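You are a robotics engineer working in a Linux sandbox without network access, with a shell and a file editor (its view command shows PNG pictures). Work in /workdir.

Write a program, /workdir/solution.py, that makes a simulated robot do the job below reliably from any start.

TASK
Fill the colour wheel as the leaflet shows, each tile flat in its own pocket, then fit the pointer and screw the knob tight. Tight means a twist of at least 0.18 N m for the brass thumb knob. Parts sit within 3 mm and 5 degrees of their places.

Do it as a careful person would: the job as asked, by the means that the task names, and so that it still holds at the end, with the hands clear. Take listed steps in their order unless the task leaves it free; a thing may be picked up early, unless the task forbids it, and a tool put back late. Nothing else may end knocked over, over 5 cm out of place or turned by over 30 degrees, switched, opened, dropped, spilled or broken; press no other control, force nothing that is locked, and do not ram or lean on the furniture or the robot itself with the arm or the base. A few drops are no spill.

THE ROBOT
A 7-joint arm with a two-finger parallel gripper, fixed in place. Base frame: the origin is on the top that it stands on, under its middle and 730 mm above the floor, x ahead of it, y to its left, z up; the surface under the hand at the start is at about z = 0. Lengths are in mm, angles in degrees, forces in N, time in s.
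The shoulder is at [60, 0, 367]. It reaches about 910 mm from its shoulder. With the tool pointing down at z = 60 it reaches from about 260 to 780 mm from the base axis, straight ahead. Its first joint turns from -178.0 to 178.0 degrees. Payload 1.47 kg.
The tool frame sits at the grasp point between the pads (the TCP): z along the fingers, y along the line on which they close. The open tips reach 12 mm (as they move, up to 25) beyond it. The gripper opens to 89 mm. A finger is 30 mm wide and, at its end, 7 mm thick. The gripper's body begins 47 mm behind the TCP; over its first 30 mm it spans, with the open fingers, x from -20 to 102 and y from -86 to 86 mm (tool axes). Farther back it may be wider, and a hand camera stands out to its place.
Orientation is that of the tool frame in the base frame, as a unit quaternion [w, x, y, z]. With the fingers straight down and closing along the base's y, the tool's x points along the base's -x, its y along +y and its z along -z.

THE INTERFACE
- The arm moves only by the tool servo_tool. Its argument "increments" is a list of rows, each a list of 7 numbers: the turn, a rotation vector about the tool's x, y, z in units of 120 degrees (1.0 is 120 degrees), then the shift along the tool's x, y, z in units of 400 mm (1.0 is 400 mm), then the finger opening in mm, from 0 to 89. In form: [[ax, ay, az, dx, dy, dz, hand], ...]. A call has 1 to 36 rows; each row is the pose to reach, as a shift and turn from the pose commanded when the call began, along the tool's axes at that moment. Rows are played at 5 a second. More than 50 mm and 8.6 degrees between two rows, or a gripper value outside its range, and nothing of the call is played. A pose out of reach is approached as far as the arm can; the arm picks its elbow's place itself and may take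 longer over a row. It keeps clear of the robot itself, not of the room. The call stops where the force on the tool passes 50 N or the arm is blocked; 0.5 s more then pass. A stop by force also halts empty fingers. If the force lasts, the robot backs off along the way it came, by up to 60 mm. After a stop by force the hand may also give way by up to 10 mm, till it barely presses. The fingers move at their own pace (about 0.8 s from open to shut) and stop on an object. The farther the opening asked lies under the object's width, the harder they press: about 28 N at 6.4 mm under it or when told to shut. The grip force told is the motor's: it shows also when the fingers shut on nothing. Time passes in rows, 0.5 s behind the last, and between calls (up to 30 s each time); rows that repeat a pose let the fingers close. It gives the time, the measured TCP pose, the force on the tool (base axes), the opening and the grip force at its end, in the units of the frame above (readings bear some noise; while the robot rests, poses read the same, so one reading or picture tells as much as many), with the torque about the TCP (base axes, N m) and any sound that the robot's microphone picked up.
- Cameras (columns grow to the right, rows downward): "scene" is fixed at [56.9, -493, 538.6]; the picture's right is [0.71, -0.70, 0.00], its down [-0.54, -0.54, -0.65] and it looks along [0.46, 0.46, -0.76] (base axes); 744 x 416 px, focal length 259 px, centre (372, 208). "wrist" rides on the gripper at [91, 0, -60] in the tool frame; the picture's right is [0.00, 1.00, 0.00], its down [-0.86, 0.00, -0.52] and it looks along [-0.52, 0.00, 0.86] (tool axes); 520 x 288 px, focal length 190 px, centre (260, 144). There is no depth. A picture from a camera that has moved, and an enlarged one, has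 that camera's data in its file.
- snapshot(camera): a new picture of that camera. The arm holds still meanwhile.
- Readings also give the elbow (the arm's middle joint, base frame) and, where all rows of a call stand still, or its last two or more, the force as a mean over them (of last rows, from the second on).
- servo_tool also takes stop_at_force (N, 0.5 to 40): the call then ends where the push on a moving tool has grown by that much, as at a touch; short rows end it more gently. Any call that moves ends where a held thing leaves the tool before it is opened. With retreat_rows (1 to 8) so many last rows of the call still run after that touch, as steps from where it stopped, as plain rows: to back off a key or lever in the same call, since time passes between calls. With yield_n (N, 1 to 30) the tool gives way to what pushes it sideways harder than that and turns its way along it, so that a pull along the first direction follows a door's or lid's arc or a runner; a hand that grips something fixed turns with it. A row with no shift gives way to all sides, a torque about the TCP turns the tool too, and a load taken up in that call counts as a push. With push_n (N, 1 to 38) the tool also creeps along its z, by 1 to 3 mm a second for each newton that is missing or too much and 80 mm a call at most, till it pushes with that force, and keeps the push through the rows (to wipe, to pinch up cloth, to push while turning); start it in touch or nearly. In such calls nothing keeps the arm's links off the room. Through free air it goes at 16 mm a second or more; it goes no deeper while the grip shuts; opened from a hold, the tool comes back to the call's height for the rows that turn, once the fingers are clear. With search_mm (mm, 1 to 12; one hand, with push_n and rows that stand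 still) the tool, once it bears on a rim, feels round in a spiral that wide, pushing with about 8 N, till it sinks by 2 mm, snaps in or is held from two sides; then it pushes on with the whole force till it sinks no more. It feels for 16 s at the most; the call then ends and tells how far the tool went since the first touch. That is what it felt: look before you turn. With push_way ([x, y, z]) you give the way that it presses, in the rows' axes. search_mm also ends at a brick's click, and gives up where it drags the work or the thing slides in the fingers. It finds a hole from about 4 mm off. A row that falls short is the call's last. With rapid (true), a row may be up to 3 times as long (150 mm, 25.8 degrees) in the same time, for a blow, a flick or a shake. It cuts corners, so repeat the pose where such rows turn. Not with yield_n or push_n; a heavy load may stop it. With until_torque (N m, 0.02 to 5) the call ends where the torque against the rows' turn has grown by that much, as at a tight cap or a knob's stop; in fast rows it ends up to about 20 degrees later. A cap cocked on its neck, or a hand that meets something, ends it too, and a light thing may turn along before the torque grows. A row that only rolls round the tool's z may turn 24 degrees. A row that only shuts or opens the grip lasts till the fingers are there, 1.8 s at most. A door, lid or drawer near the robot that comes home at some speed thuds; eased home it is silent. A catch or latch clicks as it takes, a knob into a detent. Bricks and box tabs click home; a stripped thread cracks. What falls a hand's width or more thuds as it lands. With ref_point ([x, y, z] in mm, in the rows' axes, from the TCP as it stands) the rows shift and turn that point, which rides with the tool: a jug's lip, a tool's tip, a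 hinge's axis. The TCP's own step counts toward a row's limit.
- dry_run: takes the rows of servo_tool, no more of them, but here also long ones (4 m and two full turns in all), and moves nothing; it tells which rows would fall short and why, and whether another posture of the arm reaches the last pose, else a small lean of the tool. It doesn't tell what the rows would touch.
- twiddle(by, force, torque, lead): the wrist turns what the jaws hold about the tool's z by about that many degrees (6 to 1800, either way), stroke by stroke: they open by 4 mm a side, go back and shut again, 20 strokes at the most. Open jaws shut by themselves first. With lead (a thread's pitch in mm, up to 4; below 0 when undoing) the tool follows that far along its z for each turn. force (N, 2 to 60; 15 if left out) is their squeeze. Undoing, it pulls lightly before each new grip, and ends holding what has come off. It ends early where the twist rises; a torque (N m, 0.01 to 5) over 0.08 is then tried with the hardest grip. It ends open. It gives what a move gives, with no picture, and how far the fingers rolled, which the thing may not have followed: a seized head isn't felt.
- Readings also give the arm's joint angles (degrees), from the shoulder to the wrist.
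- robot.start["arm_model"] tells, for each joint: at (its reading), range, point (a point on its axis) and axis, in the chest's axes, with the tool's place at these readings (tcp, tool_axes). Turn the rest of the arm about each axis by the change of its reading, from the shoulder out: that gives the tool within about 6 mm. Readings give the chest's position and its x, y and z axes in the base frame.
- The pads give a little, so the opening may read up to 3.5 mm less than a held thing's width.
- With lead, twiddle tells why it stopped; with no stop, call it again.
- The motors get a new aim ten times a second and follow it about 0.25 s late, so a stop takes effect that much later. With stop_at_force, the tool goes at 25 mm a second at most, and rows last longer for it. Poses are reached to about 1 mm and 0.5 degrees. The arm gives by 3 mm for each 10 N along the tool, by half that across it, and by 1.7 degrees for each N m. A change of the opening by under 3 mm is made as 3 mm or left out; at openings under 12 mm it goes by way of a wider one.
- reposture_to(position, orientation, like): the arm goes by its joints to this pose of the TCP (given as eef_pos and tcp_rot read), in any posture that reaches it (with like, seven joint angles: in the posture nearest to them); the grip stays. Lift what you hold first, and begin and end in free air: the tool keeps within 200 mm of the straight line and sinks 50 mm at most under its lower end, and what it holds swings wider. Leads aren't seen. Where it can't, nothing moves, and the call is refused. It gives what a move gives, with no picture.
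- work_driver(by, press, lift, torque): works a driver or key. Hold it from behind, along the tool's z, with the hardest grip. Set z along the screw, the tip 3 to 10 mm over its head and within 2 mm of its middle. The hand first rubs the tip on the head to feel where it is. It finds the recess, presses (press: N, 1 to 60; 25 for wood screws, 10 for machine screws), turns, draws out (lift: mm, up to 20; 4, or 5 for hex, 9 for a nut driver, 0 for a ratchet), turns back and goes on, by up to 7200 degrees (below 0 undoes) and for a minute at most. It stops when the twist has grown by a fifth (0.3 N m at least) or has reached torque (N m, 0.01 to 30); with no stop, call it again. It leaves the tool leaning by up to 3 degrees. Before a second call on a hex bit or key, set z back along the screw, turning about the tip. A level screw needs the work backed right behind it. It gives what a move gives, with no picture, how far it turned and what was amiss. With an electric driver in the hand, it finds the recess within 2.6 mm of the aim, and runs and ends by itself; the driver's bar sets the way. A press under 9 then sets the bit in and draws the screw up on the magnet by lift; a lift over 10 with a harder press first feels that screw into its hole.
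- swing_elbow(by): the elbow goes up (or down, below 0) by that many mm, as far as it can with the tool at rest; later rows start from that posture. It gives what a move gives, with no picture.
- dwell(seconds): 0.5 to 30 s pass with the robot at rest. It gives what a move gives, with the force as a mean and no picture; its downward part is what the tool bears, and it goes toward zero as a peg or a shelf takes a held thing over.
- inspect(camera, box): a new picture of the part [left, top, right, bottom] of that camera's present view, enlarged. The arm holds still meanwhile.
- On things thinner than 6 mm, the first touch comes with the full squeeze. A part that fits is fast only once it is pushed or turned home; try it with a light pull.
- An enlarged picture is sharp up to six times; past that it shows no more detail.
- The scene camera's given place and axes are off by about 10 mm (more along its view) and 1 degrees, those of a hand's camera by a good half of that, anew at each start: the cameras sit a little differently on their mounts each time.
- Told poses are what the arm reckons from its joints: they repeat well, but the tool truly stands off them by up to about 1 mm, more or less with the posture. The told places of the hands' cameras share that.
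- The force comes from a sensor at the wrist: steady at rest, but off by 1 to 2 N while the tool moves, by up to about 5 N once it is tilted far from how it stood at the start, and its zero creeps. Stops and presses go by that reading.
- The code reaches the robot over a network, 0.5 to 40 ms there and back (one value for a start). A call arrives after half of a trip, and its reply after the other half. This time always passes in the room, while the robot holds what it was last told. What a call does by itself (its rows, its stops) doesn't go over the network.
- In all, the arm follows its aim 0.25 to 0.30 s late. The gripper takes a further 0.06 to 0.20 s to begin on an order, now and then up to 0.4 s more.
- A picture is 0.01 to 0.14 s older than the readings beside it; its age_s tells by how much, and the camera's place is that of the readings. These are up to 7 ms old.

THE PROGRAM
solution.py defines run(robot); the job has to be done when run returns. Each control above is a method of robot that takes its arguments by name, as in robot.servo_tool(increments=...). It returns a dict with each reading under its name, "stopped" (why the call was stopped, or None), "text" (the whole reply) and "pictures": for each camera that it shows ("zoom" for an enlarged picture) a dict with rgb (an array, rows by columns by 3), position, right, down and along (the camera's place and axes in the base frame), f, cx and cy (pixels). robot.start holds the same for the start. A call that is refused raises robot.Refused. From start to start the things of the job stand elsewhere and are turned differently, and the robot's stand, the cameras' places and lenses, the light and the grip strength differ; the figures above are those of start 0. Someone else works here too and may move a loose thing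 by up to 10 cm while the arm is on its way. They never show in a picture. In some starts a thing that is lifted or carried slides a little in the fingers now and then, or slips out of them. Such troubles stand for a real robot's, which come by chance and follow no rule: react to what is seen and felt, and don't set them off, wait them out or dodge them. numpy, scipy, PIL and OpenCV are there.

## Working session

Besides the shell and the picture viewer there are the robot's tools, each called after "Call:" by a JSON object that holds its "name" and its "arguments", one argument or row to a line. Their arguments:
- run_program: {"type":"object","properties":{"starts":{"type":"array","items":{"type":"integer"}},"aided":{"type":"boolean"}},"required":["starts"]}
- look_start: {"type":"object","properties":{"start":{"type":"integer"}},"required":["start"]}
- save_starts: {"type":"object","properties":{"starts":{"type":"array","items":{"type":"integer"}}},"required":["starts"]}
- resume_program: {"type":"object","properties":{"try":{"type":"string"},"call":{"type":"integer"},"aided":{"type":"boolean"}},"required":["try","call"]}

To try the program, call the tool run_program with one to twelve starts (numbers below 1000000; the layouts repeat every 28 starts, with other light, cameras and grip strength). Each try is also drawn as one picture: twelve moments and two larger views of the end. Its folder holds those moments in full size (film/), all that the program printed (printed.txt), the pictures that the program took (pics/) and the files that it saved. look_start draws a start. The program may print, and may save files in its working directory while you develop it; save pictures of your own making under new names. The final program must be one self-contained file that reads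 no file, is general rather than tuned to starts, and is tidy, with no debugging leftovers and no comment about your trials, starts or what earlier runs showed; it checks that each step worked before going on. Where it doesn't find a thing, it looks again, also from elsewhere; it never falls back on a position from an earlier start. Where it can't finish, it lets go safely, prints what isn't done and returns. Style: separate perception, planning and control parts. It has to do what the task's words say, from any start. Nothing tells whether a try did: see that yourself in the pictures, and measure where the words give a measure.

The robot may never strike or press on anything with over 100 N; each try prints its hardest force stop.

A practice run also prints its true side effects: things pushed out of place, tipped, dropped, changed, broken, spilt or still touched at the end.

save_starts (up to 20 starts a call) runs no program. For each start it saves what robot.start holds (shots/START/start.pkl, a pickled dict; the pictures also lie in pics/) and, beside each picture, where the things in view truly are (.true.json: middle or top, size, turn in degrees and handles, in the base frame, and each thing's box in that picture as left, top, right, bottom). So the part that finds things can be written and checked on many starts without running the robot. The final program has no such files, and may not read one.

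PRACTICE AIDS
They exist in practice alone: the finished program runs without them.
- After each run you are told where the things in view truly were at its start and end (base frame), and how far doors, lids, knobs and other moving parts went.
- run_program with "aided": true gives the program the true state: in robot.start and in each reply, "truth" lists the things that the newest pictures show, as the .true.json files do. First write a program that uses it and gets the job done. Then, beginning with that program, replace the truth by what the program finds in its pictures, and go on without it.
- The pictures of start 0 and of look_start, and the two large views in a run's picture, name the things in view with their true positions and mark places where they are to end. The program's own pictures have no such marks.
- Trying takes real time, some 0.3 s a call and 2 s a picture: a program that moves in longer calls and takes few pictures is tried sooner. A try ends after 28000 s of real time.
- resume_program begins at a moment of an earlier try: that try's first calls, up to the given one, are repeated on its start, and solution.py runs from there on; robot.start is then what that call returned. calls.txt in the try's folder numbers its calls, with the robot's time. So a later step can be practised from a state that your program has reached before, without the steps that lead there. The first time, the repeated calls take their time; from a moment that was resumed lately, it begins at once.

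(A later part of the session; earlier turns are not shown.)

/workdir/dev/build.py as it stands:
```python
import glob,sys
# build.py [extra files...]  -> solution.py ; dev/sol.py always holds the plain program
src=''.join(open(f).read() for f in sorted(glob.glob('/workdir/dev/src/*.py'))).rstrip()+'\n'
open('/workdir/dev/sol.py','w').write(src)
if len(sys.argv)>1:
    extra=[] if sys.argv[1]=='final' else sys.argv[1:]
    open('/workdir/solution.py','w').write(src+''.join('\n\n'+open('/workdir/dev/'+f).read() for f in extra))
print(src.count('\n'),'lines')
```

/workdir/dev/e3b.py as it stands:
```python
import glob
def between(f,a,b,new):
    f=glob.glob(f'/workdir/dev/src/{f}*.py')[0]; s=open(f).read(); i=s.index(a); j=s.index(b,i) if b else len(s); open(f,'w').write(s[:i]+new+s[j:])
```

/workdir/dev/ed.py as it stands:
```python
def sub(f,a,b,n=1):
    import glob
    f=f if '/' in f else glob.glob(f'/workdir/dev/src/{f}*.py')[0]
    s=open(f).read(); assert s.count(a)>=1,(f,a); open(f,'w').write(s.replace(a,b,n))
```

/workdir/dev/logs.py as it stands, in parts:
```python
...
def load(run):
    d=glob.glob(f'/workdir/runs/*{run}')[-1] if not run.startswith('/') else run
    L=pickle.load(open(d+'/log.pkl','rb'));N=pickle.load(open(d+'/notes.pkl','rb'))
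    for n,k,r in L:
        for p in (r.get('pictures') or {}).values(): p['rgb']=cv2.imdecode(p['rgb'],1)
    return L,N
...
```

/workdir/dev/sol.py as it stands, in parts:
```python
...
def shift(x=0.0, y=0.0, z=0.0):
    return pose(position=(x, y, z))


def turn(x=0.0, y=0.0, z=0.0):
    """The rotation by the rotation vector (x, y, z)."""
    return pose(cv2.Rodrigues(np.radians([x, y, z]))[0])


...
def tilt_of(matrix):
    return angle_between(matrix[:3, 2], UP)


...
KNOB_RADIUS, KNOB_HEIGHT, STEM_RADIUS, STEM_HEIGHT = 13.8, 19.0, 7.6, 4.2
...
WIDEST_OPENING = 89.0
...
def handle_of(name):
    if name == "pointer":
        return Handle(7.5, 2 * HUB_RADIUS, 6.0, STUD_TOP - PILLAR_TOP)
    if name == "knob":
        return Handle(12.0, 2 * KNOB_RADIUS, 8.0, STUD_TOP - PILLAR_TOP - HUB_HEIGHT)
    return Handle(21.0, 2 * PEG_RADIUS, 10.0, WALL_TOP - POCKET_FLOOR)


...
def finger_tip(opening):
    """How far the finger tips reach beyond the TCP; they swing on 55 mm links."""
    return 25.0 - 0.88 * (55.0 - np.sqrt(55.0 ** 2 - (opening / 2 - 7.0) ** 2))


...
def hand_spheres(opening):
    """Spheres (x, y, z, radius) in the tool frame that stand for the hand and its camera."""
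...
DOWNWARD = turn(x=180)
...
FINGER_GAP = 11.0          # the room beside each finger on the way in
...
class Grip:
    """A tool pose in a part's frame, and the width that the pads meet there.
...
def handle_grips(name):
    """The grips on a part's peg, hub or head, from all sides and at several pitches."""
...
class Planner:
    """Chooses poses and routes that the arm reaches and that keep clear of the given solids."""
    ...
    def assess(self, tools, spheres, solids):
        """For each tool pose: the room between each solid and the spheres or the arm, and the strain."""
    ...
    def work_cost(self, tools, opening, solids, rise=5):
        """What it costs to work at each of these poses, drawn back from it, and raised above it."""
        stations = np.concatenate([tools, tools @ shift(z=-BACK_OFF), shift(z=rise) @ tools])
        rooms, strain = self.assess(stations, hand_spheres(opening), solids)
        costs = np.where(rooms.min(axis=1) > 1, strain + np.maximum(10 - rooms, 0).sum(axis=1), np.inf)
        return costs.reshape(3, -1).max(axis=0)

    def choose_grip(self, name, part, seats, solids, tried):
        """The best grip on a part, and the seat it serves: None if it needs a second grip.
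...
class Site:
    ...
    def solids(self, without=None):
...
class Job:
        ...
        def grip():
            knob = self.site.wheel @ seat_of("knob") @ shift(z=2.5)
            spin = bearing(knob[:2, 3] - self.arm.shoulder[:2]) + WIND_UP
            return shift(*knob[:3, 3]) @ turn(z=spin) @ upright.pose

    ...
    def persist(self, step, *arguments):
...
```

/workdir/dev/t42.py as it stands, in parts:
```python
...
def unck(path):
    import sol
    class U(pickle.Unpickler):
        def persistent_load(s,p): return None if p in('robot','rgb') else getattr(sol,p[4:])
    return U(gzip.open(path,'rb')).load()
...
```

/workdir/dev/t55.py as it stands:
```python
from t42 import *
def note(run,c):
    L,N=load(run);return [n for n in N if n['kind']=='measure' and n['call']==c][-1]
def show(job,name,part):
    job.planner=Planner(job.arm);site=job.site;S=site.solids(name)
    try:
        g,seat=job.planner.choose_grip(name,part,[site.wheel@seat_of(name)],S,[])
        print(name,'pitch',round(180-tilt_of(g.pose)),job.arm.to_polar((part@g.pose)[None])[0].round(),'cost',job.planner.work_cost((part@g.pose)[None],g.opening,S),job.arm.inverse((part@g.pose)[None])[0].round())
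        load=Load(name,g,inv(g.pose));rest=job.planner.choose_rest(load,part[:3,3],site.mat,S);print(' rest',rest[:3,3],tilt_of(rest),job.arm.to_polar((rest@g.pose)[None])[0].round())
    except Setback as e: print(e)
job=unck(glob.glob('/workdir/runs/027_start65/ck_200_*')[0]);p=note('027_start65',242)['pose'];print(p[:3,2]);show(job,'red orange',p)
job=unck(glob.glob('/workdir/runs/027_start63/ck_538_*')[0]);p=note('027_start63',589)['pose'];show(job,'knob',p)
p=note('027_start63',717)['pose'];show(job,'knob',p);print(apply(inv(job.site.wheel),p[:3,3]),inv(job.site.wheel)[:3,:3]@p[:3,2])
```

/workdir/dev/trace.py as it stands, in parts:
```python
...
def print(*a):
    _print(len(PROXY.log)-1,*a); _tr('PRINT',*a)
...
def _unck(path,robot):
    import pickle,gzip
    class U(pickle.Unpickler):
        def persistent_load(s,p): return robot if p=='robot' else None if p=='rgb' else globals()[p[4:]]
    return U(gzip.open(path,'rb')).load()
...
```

```bash
cd /workdir/dev; cat x_knob2.py | head -30; cat x_knob.py; cat x_top.py; sed -n 555,559p ../runs/027_start63/calls.txt | cut -c1-200
```

```text
LIMIT_S=900
def _yaws(self,tag):
    hand,site=self.hand,self.site
    v=hand.look(apply(site.wheel,(0,0,60)),230)
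    w=self.track_wheel(v,(8,4,2,1.2))
    if w is None: return _tr(tag,'no wheel')
    s=w@seat_of('knob')
    at,sh=fit_part('knob',[v],site.palette,lambda st:s@shift(z=2+st[0]),(8,),(6,4,2,1.2))
    p,ps=refine_seated('pointer',v.without(convex_pieces('knob'),at),site.palette,w@seat_of('pointer'))
    _tr(tag,'wheel',w[:2,3],float(bearing(w[:,0])),'knob',difference(s,at)[2],float(sh))
_tw=Hand.twiddle
def _tw2(self,*a):
    _yaws(JOB,'before');return _tw(self,*a)
Hand.twiddle=_tw2
def run(robot):
    global JOB
    JOB=job=Job(robot);hand=job.hand
    job.persist(job.survey)
    k=int(abs(job.site.wheel[0,3]+job.site.wheel[1,3])*10)%3
    for name in (('green','blue tint'),('blue green','yellow tint'),('red violet','orange tint'))[k]+('pointer','knob'):
        job.persist(job.fit,name)
    job.persist(job.tighten)
    job.reach_for_knob();_yaws(job,'end')
    hand.set_opening(0.);hand.weigh();t0=hand.torque[2];j=hand.joints[6];z=bearing(hand.tool[:,0])
    for k in range(8):
        st=hand.roll(-2,speed=5,push_n=12);_tr('undo',st,bearing(hand.tool[:,0])-z,hand.force,hand.torque[2]-t0)
    _yaws(job,'undone')
    for k in range(14):
        st=hand.roll(2.5,speed=5,push_n=12);_tr('redo',st,bearing(hand.tool[:,0])-z,hand.force,hand.torque[2]-t0,PROXY.log[-1][2].get('sound'))
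        if abs(hand.torque[2]-t0)>0.4: break
LIMIT_S=600
def run(robot):
    job=Job(robot);hand=job.hand
    job.persist(job.survey)
    job.persist(job.fit,'pointer')
    def thread():
        load=job.load
        job.bring_over_seat()
        unloaded=hand.weigh()
        wheel=job.touch_down()
        job.work_in(wheel,THREAD_LENGTH+1.5,4.0)
        print('h',job.height_over_seat(wheel),'J7',hand.joints[6])
        for k in range(4):
            r=hand.read(robot.twiddle(by=90,force=20,torque=0.2,lead=THREAD_PITCH)); hand.asked_opening=hand.opening; hand.settle(0)
            print('tw',[l for l in r['text'].split('\n') if ':' not in l or 'roll' in l or 'sound' in l],r['time_s'],hand.joints[6],job.height_over_seat(wheel).round(1))
            hand.set_opening(0.0)
            at=hand.aim
            f=hand.feel(shift(z=4)@at,speed=3.0,force=4.0)
            w=hand.weigh()-unloaded
            print('pull',k,f,round(w,1),round(hand.tool[2,3]-at[2,3],1),hand.opening)
            if f: break
            hand.feel(shift(z=-1)@at,speed=3.0,force=3.0)
        job.let_go()
    job.start_thread=thread
    job.persist(job.fit,'knob')
    job.persist(job.tighten)
    print('tight',job.tight)
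    job.persist(job.review)
    print(job.site.fitted)
    job.stand_clear()
LIMIT_S=1300
def run(robot):
    global handle_grips
    job=Job(robot);hand=job.hand
    rng=np.random.default_rng(int(robot.start['pictures']['wrist']['rgb'].sum()))
    job.persist(job.survey);site=job.site
    plain=handle_grips
    for name in ('blue','red tint','red','violet tint','green','orange tint','yellow tint','red violet'):
        handle_grips=lambda n:[g for g in plain(n) if abs(g.cost-0.4*38)<0.01 and rng.random()<0.3]
        try: job.pick(name)
        except Setback as e: print('no prep',e);handle_grips=plain;job.recover();continue
        handle_grips=plain
        S=site.solids(name);st=[s for s in S if s.pose[2,3]>MAT_TOP]
        for k in range(500):
            p=apply(site.mat,(rng.uniform(-400,400),rng.uniform(-130,130),0))
            if min(s.distance(p+5*UP) for s in st)<25 or norm(p[:2])>700: continue
            T=shift(*p)@turn(z=rng.uniform(0,360))@DOWNWARD@turn(y=64)
            T=shift(z=MAT_TOP+2+k//20-apply(T@job.load.held,np.vstack(convex_pieces(name)))[:,2].min())@T
            if job.planner.work_cost(T[None],25,S)[0]<45: break
        try: job.travel(shift(z=25)@T);hand.feel(T)
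        except Setback as e: print('prep',e)
        job.let_go();job.tried_grips=[];job.tried_sights=[]
        n=len(_T);t=PROXY.log[-1][2]['time_s']
        try: job.persist(job.fit,name)
        except Setback as e: print('FAILED',name,e);job.left_at=None
        print(name,round(hand.robot.log[-2][2].get('time_s',0)-t),[re.sub(r'.*tilt (\d+).* (\S+)$',r't\1/\2',l) if ' measure ' in l else re.sub(r'.* w (\d+).*swing (\S+).*',r'w\1s\2',l) for l in _T[n:] if ' measure ' in l or ' grip' in l])
    job.stand_clear()
import re
555 908.6 s servo_tool
556 909.5 s servo_tool
557 911.0 s servo_tool
558 912.5 s reposture_to
559 912.5 s snapshot
```

```bash
cd /workdir/dev; cat > e60.py <<'E'
from ed import sub
sub('40','''FINGER_GAP = 11.0          # the room beside each finger on the way in
''','''FINGER_GAP = 11.0          # the room beside each finger on the way in
NARROW_GAP = 3.5           # the same for a part that lies close to other things
''')
sub('40','''    swing: tuple = (0, 0, 0)

    @property
    def opening(self):
        return min(self.width + 2 * FINGER_GAP, WIDEST_OPENING)''','''    swing: tuple = (0, 0, 0)
    gap: float = FINGER_GAP

    @property
    def opening(self):
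        return min(self.width + 2 * self.gap, WIDEST_OPENING)''')
sub('40','''    def choose_grip(self, name, part, seats, solids, tried):''','''    def choose_grip(self, name, part, seats, solids, tried, gap=FINGER_GAP):''')
sub('40','''        grips = [grip for grip in grips if (part @ grip.pose)[2, 2] < -0.3]''','''        grips = [replace(grip, gap=gap) for grip in grips if (part @ grip.pose)[2, 2] < -0.3]''')
sub('40','''        if not np.isfinite(picking).any():
            raise''','''        if not np.isfinite(picking).any():
            if gap > NARROW_GAP:
                return self.choose_grip(name, part, seats, solids, tried, NARROW_GAP)
            raise''')
sub('40','''            placing[row, steady] = self.work_cost(seat @ poses[steady], openings[0] - FINGER_GAP, solids, rise=70)''','''            placing[row, steady] = self.work_cost(seat @ poses[steady], grips[0].width + FINGER_GAP, solids, rise=70)''')
E
PYTHONPATH=. python e60.py; cat > x_res.py <<'E'
def run(robot):
    import glob,os
    t=robot.start['time_s'];found=None
    for d in sorted(glob.glob('/workdir/runs/*'))[::-1]:
        if not os.path.exists(d+'/calls.txt'): continue
        T={int(l.split()[0]):float(l.split()[1]) for l in open(d+'/calls.txt') if l[:1].isdigit()}
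        for p in glob.glob(d+'/ck_*'):
            if abs(T.get(int(os.path.basename(p).split('_')[1]),-9)-t)<0.11: found=p
        if found: break
    print('resume',found)
    job=_unck(found,robot);job.planner=Planner(job.arm);job.survey=lambda:None
    if 'pointer' in job.site.fitted:
        def complete():
            if 'knob' not in job.site.fitted: job.persist(job.fit,'knob')
            job.persist(job.tighten);job.persist(job.review)
        job.complete=complete
    global Job
    J=Job;Job=lambda r:job
    _run0(robot)
E
sed -i '1i _run0=run' x_res.py; python build.py trace.py x_res.py logshim.py; python t55.py
```

```text
2053 lines
[0.3  0.28 0.91]
red orange pitch 60 [ 23. 822.  49.   8.  -1. -37.] cost [0.61] [[24. 82. -2. 46. -1. 14. -6.]]
 rest [585.84 230.01  13.85] 4.999999999999992 [ 23. 575.  53.  97.  55.   7.]
knob pitch 150 [-59. 406.  39.  68. -22.   9.] cost [12.25] [[-40.  33. -11. 129. -26.  35. -36.]]
 rest [ 216.15 -392.31   27.25] 95.0 [-69. 425.  41. 119.  48.  27.]
knob pitch 75 [ -2. 309.  73.  90. -11.  -5.] cost [41.68] [[ 17.  11. -21. 159. -56.   8. -37.]]
 rest [598.51 -10.99  14.6 ] 19.999999999999993 [  -1.  541.   44. -119.  -48.   27.]
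[-26.16 -17.12  43.52] [-0.69  0.72  0.07]
```

Call:
{"name": "resume_program", "arguments": {
  "try": "027_start63",
  "call": 556
}}

```text
start 63: the program ran to its end; ended at 1213 s after 141 calls; force stops 0; side effects: none; picture: runs/028_start63/film.png
truly, at the start (base frame, mm): colour wheel base middle [400.0, -39.0, 51.0], turned -135.0 degrees; yellow tile middle [420.0, 266.0, 13.0], turned -137.0 degrees; yellow orange tile middle [161.0, -443.0, 20.0], turned -117.0 degrees; orange tile middle [492.0, 319.0, 21.0], turned 170.0 degrees; red orange tile middle [643.0, 139.0, 25.0], turned -135.0 degrees; red tile middle [510.0, 127.0, 25.0], turned -134.0 degrees; red violet tile middle [238.0, -172.0, 25.0], turned 132.0 degrees; violet tile middle [310.0, 174.0, 13.0], turned 141.0 degrees; blue violet tile middle [670.0, 291.0, 25.0], turned -133.0 degrees; blue tile middle [578.0, 195.0, 25.0], turned -121.0 degrees; blue green tile middle [194.0, -353.0, 25.0], turned 48.0 degrees; green tile middle [40.0, -226.0, 25.0], turned -145.0 degrees; yellow green tile middle [298.0, -372.0, 25.0], turned 137.0 degrees; yellow tint tile middle [163.0, -214.0, 25.0], turned -148.0 degrees; orange tint tile middle [566.0, 70.0, 25.0], turned -148.0 degrees; red tint tile middle [105.0, -155.0, 25.0], turned -135.0 degrees
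truly, at the end (base frame, mm): colour wheel base middle [399.0, -40.0, 51.0], turned -135.0 degrees; yellow tile middle [472.0, -111.0, 47.0], turned -135.0 degrees; yellow orange tile middle [426.0, -139.0, 47.0], turned -165.0 degrees; orange tile middle [373.0, -138.0, 47.0], turned 165.0 degrees; red orange tile middle [327.0, -112.0, 47.0], turned 136.0 degrees; red tile middle [301.0, -67.0, 47.0], turned 105.0 degrees; red violet tile middle [301.0, -14.0, 47.0], turned 75.0 degrees; violet tile middle [327.0, 32.0, 47.0], turned 45.0 degrees; blue violet tile middle [372.0, 59.0, 47.0], turned 15.0 degrees; blue tile middle [425.0, 60.0, 47.0], turned -15.0 degrees; blue green tile middle [472.0, 33.0, 47.0], turned -45.0 degrees; green tile middle [498.0, -13.0, 47.0], turned -74.0 degrees; yellow green tile middle [498.0, -66.0, 47.0], turned -105.0 degrees; yellow tint tile middle [433.0, -73.0, 47.0], turned -135.0 degrees; orange tint tile middle [387.0, -85.0, 47.0], turned 165.0 degrees; red tint tile middle [353.0, -53.0, 47.0], turned 105.0 degrees
0 resume /workdir/runs/027_start63/ck_556_knob.pkl
11 setback: no grip on the knob is in reach
22 setback: no grip on the knob is in reach
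35 setback: no grip on the knob is in reach
46 setback: no grip on the knob is in reach
57 setback: no grip on the knob is in reach
69 setback: no grip on the knob is in reach
80 setback: no grip on the knob is in reach
91 setback: no grip on the knob is in reach
102 setback: no grip on the knob is in reach
115 setback: no grip on the knob is in reach
127 setback: no grip on the knob is in reach
138 setback: no grip on the knob is in reach
138 giving up: too many setbacks
141 not done: knob, tightening
141 calls 142 real 286 cpu 52
```

```bash
cd /workdir/dev; head -8 ../runs/028_start63/trace.txt | cut -c1-150; python - <<'E'
from t42 import *
job=unck(glob.glob('/workdir/runs/027_start63/ck_556_*')[0]);job.planner=Planner(job.arm);site=job.site
N=pickle.load(open('/workdir/runs/028_start63/notes.pkl','rb'));p=[n for n in N if n['kind']=='measure'][0]['pose']
S=site.solids('knob');print(p[:3,3],tilt_of(p))
G=[g for g in handle_grips('knob') if (p@g.pose)[2,2]<-0.3]
for pitch in (125,135,150):
    g=[x for x in G if abs(180-tilt_of(x.pose)-pitch)<1];T=np.array([p@x.pose for x in g])
    rooms,strain=job.planner.assess(T,hand_spheres(g[0].opening),S)
    print(pitch,rooms.min(1).round(1),rooms.argmin(1),np.isfinite(strain).sum())
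E
```

```text
0 t910 PRINT resume /workdir/runs/027_start63/ck_556_knob.pkl
0 t910 ck error PicklingError("Can't pickle <class '<run_path>.Job'>: import of module '<run_path>' failed")
11 t928 measure knob 4 [ 212.21 -317.54   30.5 ] yaw -4.20 tilt 178.86 0.90
11 t928 PRINT setback: no grip on the knob is in reach
13 t933 ck error PicklingError("Can't pickle <class '<run_path>.Job'>: import of module '<run_path>' failed")
22 t955 measure knob 4 [ 212.53 -317.32   30.87] yaw 1.48 tilt 178.96 0.91
22 t955 PRINT setback: no grip on the knob is in reach
24 t959 ck error PicklingError("Can't pickle <class '<run_path>.Job'>: import of module '<run_path>' failed")
[ 212.21 -317.54   30.5 ] 178.86134770400616
125 [-30.  -30.3 -30.6 -30.8 -31.  -45.4 -54.3 -45.5 -31.1 -31.  -30.8 -30.5 -30.2 -29.9 -29.5 -29.1 -28.6 -28.2 -27.8 -27.4 -27.1 -26.8 -26.5 -26.4 -26.3 -26.3 -26.4 -26.6
 -26.9 -27.2 -27.5 -27.9 -28.4 -28.8 -29.2 -29.6] [0 0 0 0 0 2 2 2 0 0 0 0 0 0 0 0 0 0 0 0 0 0 0 0 0 0 0 0 0 0 0 0 0 0 0 0] 33
135 [-19.5 -19.8 -20.1 -20.3 -20.5 -20.6 -20.6 -20.6 -20.6 -20.5 -20.3 -20.  -19.7 -19.3 -18.9 -18.5 -18.1 -17.6 -17.2 -16.8 -14.9  -7.1  -5.7  -6.  -13.  -15.7 -15.8 -16.
 -16.  -14.3  -6.6  -6.1  -6.2 -13.1 -18.7 -19.1] [8 8 8 8 8 8 8 8 8 8 8 8 8 8 8 8 8 8 8 8 8 8 8 8 8 8 8 8 8 8 8 8 8 8 8 8] 36
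150 [-1.4 -1.4 -1.3 -1.3 -1.2 -1.1 -1.1 -1.1 -1.2 -1.2 -1.3 -1.3 -1.4 -1.4 -1.3 -1.3 -1.3 -1.2 -1.1 -1.  -0.9 -0.8 -0.7 -0.6 -0.5 -0.5 -0.6 -0.7 -0.8 -0.9 -1.  -1.1 -1.2
 -1.3 -1.3 -1.4] [8 8 8 8 8 8 8 8 8 8 8 8 8 8 8 8 8 8 8 8 8 8 8 8 8 8 8 8 8 8 8 8 8 8 8 8] 35
```

```bash
cd /workdir/dev; cat > e61.py <<'E'
from e3b import between
between('40','def handle_grips','def plate_grips','''def handle_grips(name):
    """The grips on a part's peg, hub or head, from all sides and at several pitches.

    The knob is also taken from below, for when it lies on its head.
    """
    handle = handle_of(name)
    spins = (0, 180) if name == "pointer" else range(0, 360, 10)
    pitches = (0, 15, -15, 30, -30) + {"pointer": (), "knob": (45, 60, 75, 90)}.get(name, (-38, 45, 60, 75))
    for pitch, spin in itertools.product(pitches, spins):
        sine, cosine = np.sin(np.radians(pitch)), np.cos(np.radians(pitch))
        depth = (handle.finger_room - (15 - 10 * abs(sine)) * abs(sine)) / cosine if pitch < 60 else 0.0
        tool = (shift(z=handle.height) @ turn(z=spin) @ DOWNWARD @ turn(y=pitch)
                @ shift(10 * sine, 0, max(depth, 6.0) - finger_tip(handle.width)))
        steady = abs(pitch) <= (0 if name == "knob" else 30)
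        yield Grip(tool, handle.width, 0.4 * abs(pitch) + 3 * steady * max(abs(pitch) - 15, 0), steady)
        if name == "knob" and 30 <= pitch <= 60:
            yield Grip(shift(z=KNOB_HEIGHT) @ DOWNWARD @ tool, handle.width, 0.4 * (180 - pitch))


''')
E
PYTHONPATH=. python e61.py; sed -i 's/^    global Job$/    global _ck,Job\n    _ck=lambda *a:None/' x_res.py;  python build.py trace.py x_res.py logshim.py; python t55.py
```

```text
2056 lines
[0.3  0.28 0.91]
red orange pitch 60 [ 23. 822.  49.   8.  -1. -37.] cost [0.61] [[24. 82. -2. 46. -1. 14. -6.]]
 rest [585.84 230.01  13.85] 4.999999999999992 [ 23. 575.  53.  97.  55.   7.]
knob pitch 120 [ -59.  405.   42. -112.  -50.   20.] cost [33.52] [[-30.  49. -11. 108. -32.  68. 155.]]
 rest [ 244.47 -364.06   28.63] 100.00000000000003 [-63. 416.  42.  -7.   2.  20.]
knob pitch 75 [ -2. 309.  73.  90. -11.  -5.] cost [41.68] [[ 17.  11. -21. 159. -56.   8. -37.]]
 rest [598.51 -10.99  14.6 ] 19.999999999999993 [  -1.  541.   44. -119.  -48.   27.]
[-26.16 -17.12  43.52] [-0.69  0.72  0.07]
```

Call:
{"name": "resume_program", "arguments": {
  "try": "027_start63",
  "call": 556
}}

```text
start 63: the program ran to its end; ended at 1328 s after 155 calls; force stops 0; side effects: none; picture: runs/029_start63/film.png
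truly, at the start (base frame, mm): colour wheel base middle [400.0, -39.0, 51.0], turned -135.0 degrees; yellow tile middle [420.0, 266.0, 13.0], turned -137.0 degrees; yellow orange tile middle [161.0, -443.0, 20.0], turned -117.0 degrees; orange tile middle [492.0, 319.0, 21.0], turned 170.0 degrees; red orange tile middle [643.0, 139.0, 25.0], turned -135.0 degrees; red tile middle [510.0, 127.0, 25.0], turned -134.0 degrees; red violet tile middle [238.0, -172.0, 25.0], turned 132.0 degrees; violet tile middle [310.0, 174.0, 13.0], turned 141.0 degrees; blue violet tile middle [670.0, 291.0, 25.0], turned -133.0 degrees; blue tile middle [578.0, 195.0, 25.0], turned -121.0 degrees; blue green tile middle [194.0, -353.0, 25.0], turned 48.0 degrees; green tile middle [40.0, -226.0, 25.0], turned -145.0 degrees; yellow green tile middle [298.0, -372.0, 25.0], turned 137.0 degrees; yellow tint tile middle [163.0, -214.0, 25.0], turned -148.0 degrees; orange tint tile middle [566.0, 70.0, 25.0], turned -148.0 degrees; red tint tile middle [105.0, -155.0, 25.0], turned -135.0 degrees
truly, at the end (base frame, mm): colour wheel base middle [397.0, -40.0, 51.0], turned -136.0 degrees; yellow tile middle [468.0, -113.0, 47.0], turned -136.0 degrees; yellow orange tile middle [422.0, -139.0, 47.0], turned -166.0 degrees; orange tile middle [370.0, -138.0, 47.0], turned 164.0 degrees; red orange tile middle [324.0, -111.0, 47.0], turned 135.0 degrees; red tile middle [298.0, -65.0, 47.0], turned 104.0 degrees; red violet tile middle [300.0, -13.0, 47.0], turned 74.0 degrees; violet tile middle [327.0, 33.0, 47.0], turned 44.0 degrees; blue violet tile middle [372.0, 59.0, 47.0], turned 14.0 degrees; blue tile middle [425.0, 58.0, 47.0], turned -16.0 degrees; blue green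 tile middle [471.0, 31.0, 47.0], turned -46.0 degrees; green tile middle [496.0, -15.0, 47.0], turned -75.0 degrees; yellow green tile middle [496.0, -68.0, 47.0], turned -106.0 degrees; yellow tint tile middle [430.0, -74.0, 47.0], turned -136.0 degrees; orange tint tile middle [384.0, -85.0, 47.0], turned 164.0 degrees; red tint tile middle [351.0, -52.0, 47.0], turned 105.0 degrees
0 resume /workdir/runs/027_start63/ck_556_knob.pkl
41 setback: no clear way to [ 233. -350.   85.]
155 done: the wheel is full, the pointer on, the knob tight
155 calls 156 real 541 cpu 45
```

```bash
cd /workdir/dev; grep -v " seated\| wheel" ../runs/029_start63/trace.txt | cut -c1-170
```

```text
0 t910 PRINT resume /workdir/runs/027_start63/ck_556_knob.pkl
11 t928 measure knob 4 [ 212.24 -317.48   30.5 ] yaw -5.24 tilt 178.91 0.90
11 t928  grip knob w 27.60 swing 0 pitch 120.00 [ -63.  358.   40. -123.  -50.   31.] STAGE
13 t937  pre [-0.69 -1.34  0.03 -0.01 -0.   -0.12] 0.90
15 t941  picked 27.60 [1.  0.4 1.4]
15 t941  rest [ 230.43 -293.33   28.68] tilt 100.00 [-60. 347.  42.  -0.   0.  20.]
22 t958  let go
32 t975  untwist [-62.5 -13.5  -1.7 135.8  -0.2  57.5 -54. ]
36 t982 measure knob 4 [ 232.85 -297.63   26.13] yaw 32.88 tilt 94.36 0.94
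36 t982  grip knob w 27.60 swing 0 pitch 90.00 [ -60.  321.   43. -180.    5.   -4.] STAGE
39 t994  pre [1.17 0.35 0.11 0.13 0.03 0.48] 1.00
41 t999  picked 27.60 [ 1.3 -0.1  0.9]
41 t999  rest [ 230.35 -349.9    16.36] tilt 35.00 [ -64.  390.   45. -116.  -49.   24.]
41 t999 PRINT setback: no clear way to [ 233. -350.   85.]
43 t1019  rest [ 230.35 -349.9    16.36] tilt 35.00 [ -64.  390.   45. -116.  -49.   24.]
50 t1038  let go
62 t1060 measure knob 4 [ 231.39 -348.52   10.67] yaw -6.72 tilt 2.17 0.94
62 t1060  grip knob w 27.60 swing 0 pitch 0.00 [-64. 388.  39.   7.  -0.  -0.] [ -7. 342. 106.   2.  -0.  -0.]
64 t1068  pre [-0.27 -0.78  0.11  0.09  0.08 -1.74] 0.94
66 t1073  picked 28.10 [1.  0.5 0.8]
68 t1077  held 1 [-1.59  0.75  0.05  0.08  0.07 -1.3 ] 0.90
71 t1079  held 1 [-0.1   0.15  0.04  0.17  0.15  0.6 ] 0.77
73 t1082  touch knob [-0.45  0.42  9.95  0.24  0.18  0.07] 28.10
75 t1085  press 0.00 0.40
77 t1089  press 0.80 5.40
79 t1107  twiddle False [399.3 -39.1 109.2] 0.70 None ['fingers rolled: 180.0']
85 t1114  let go
85 t1114 FITTED knob
91 t1174  twiddle False [399.5 -39.  105.2] 0.69 None ['fingers rolled: 900.0']
95 t1178  let go
102 t1242  twiddle False [397.5 -39.7 102.6] 0.69 None ['fingers rolled: 900.0']
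106 t1247  let go
114 t1276  twiddle True [397.3 -39.9 106. ] 0.11 the twist at the wrist rose to the torque asked for ['fingers rolled: 189.0']
116 t1293  twiddle True [397.3 -39.7 105.7] 0.16 the twist at the wrist rose to the torque asked for ['fingers rolled: 50.0']
118 t1306  twiddle True [397.3 -39.4 105.6] 0.16 the twist at the wrist rose to the torque asked for ['fingers rolled: 0.0']
122 t1310  let go
153 t1326 review unfitted []
155 t1328 PRINT calls 156 real 541 cpu 45
```

```bash
cd /workdir/dev; python build.py trace.py logshim.py
```

```text
2056 lines
```

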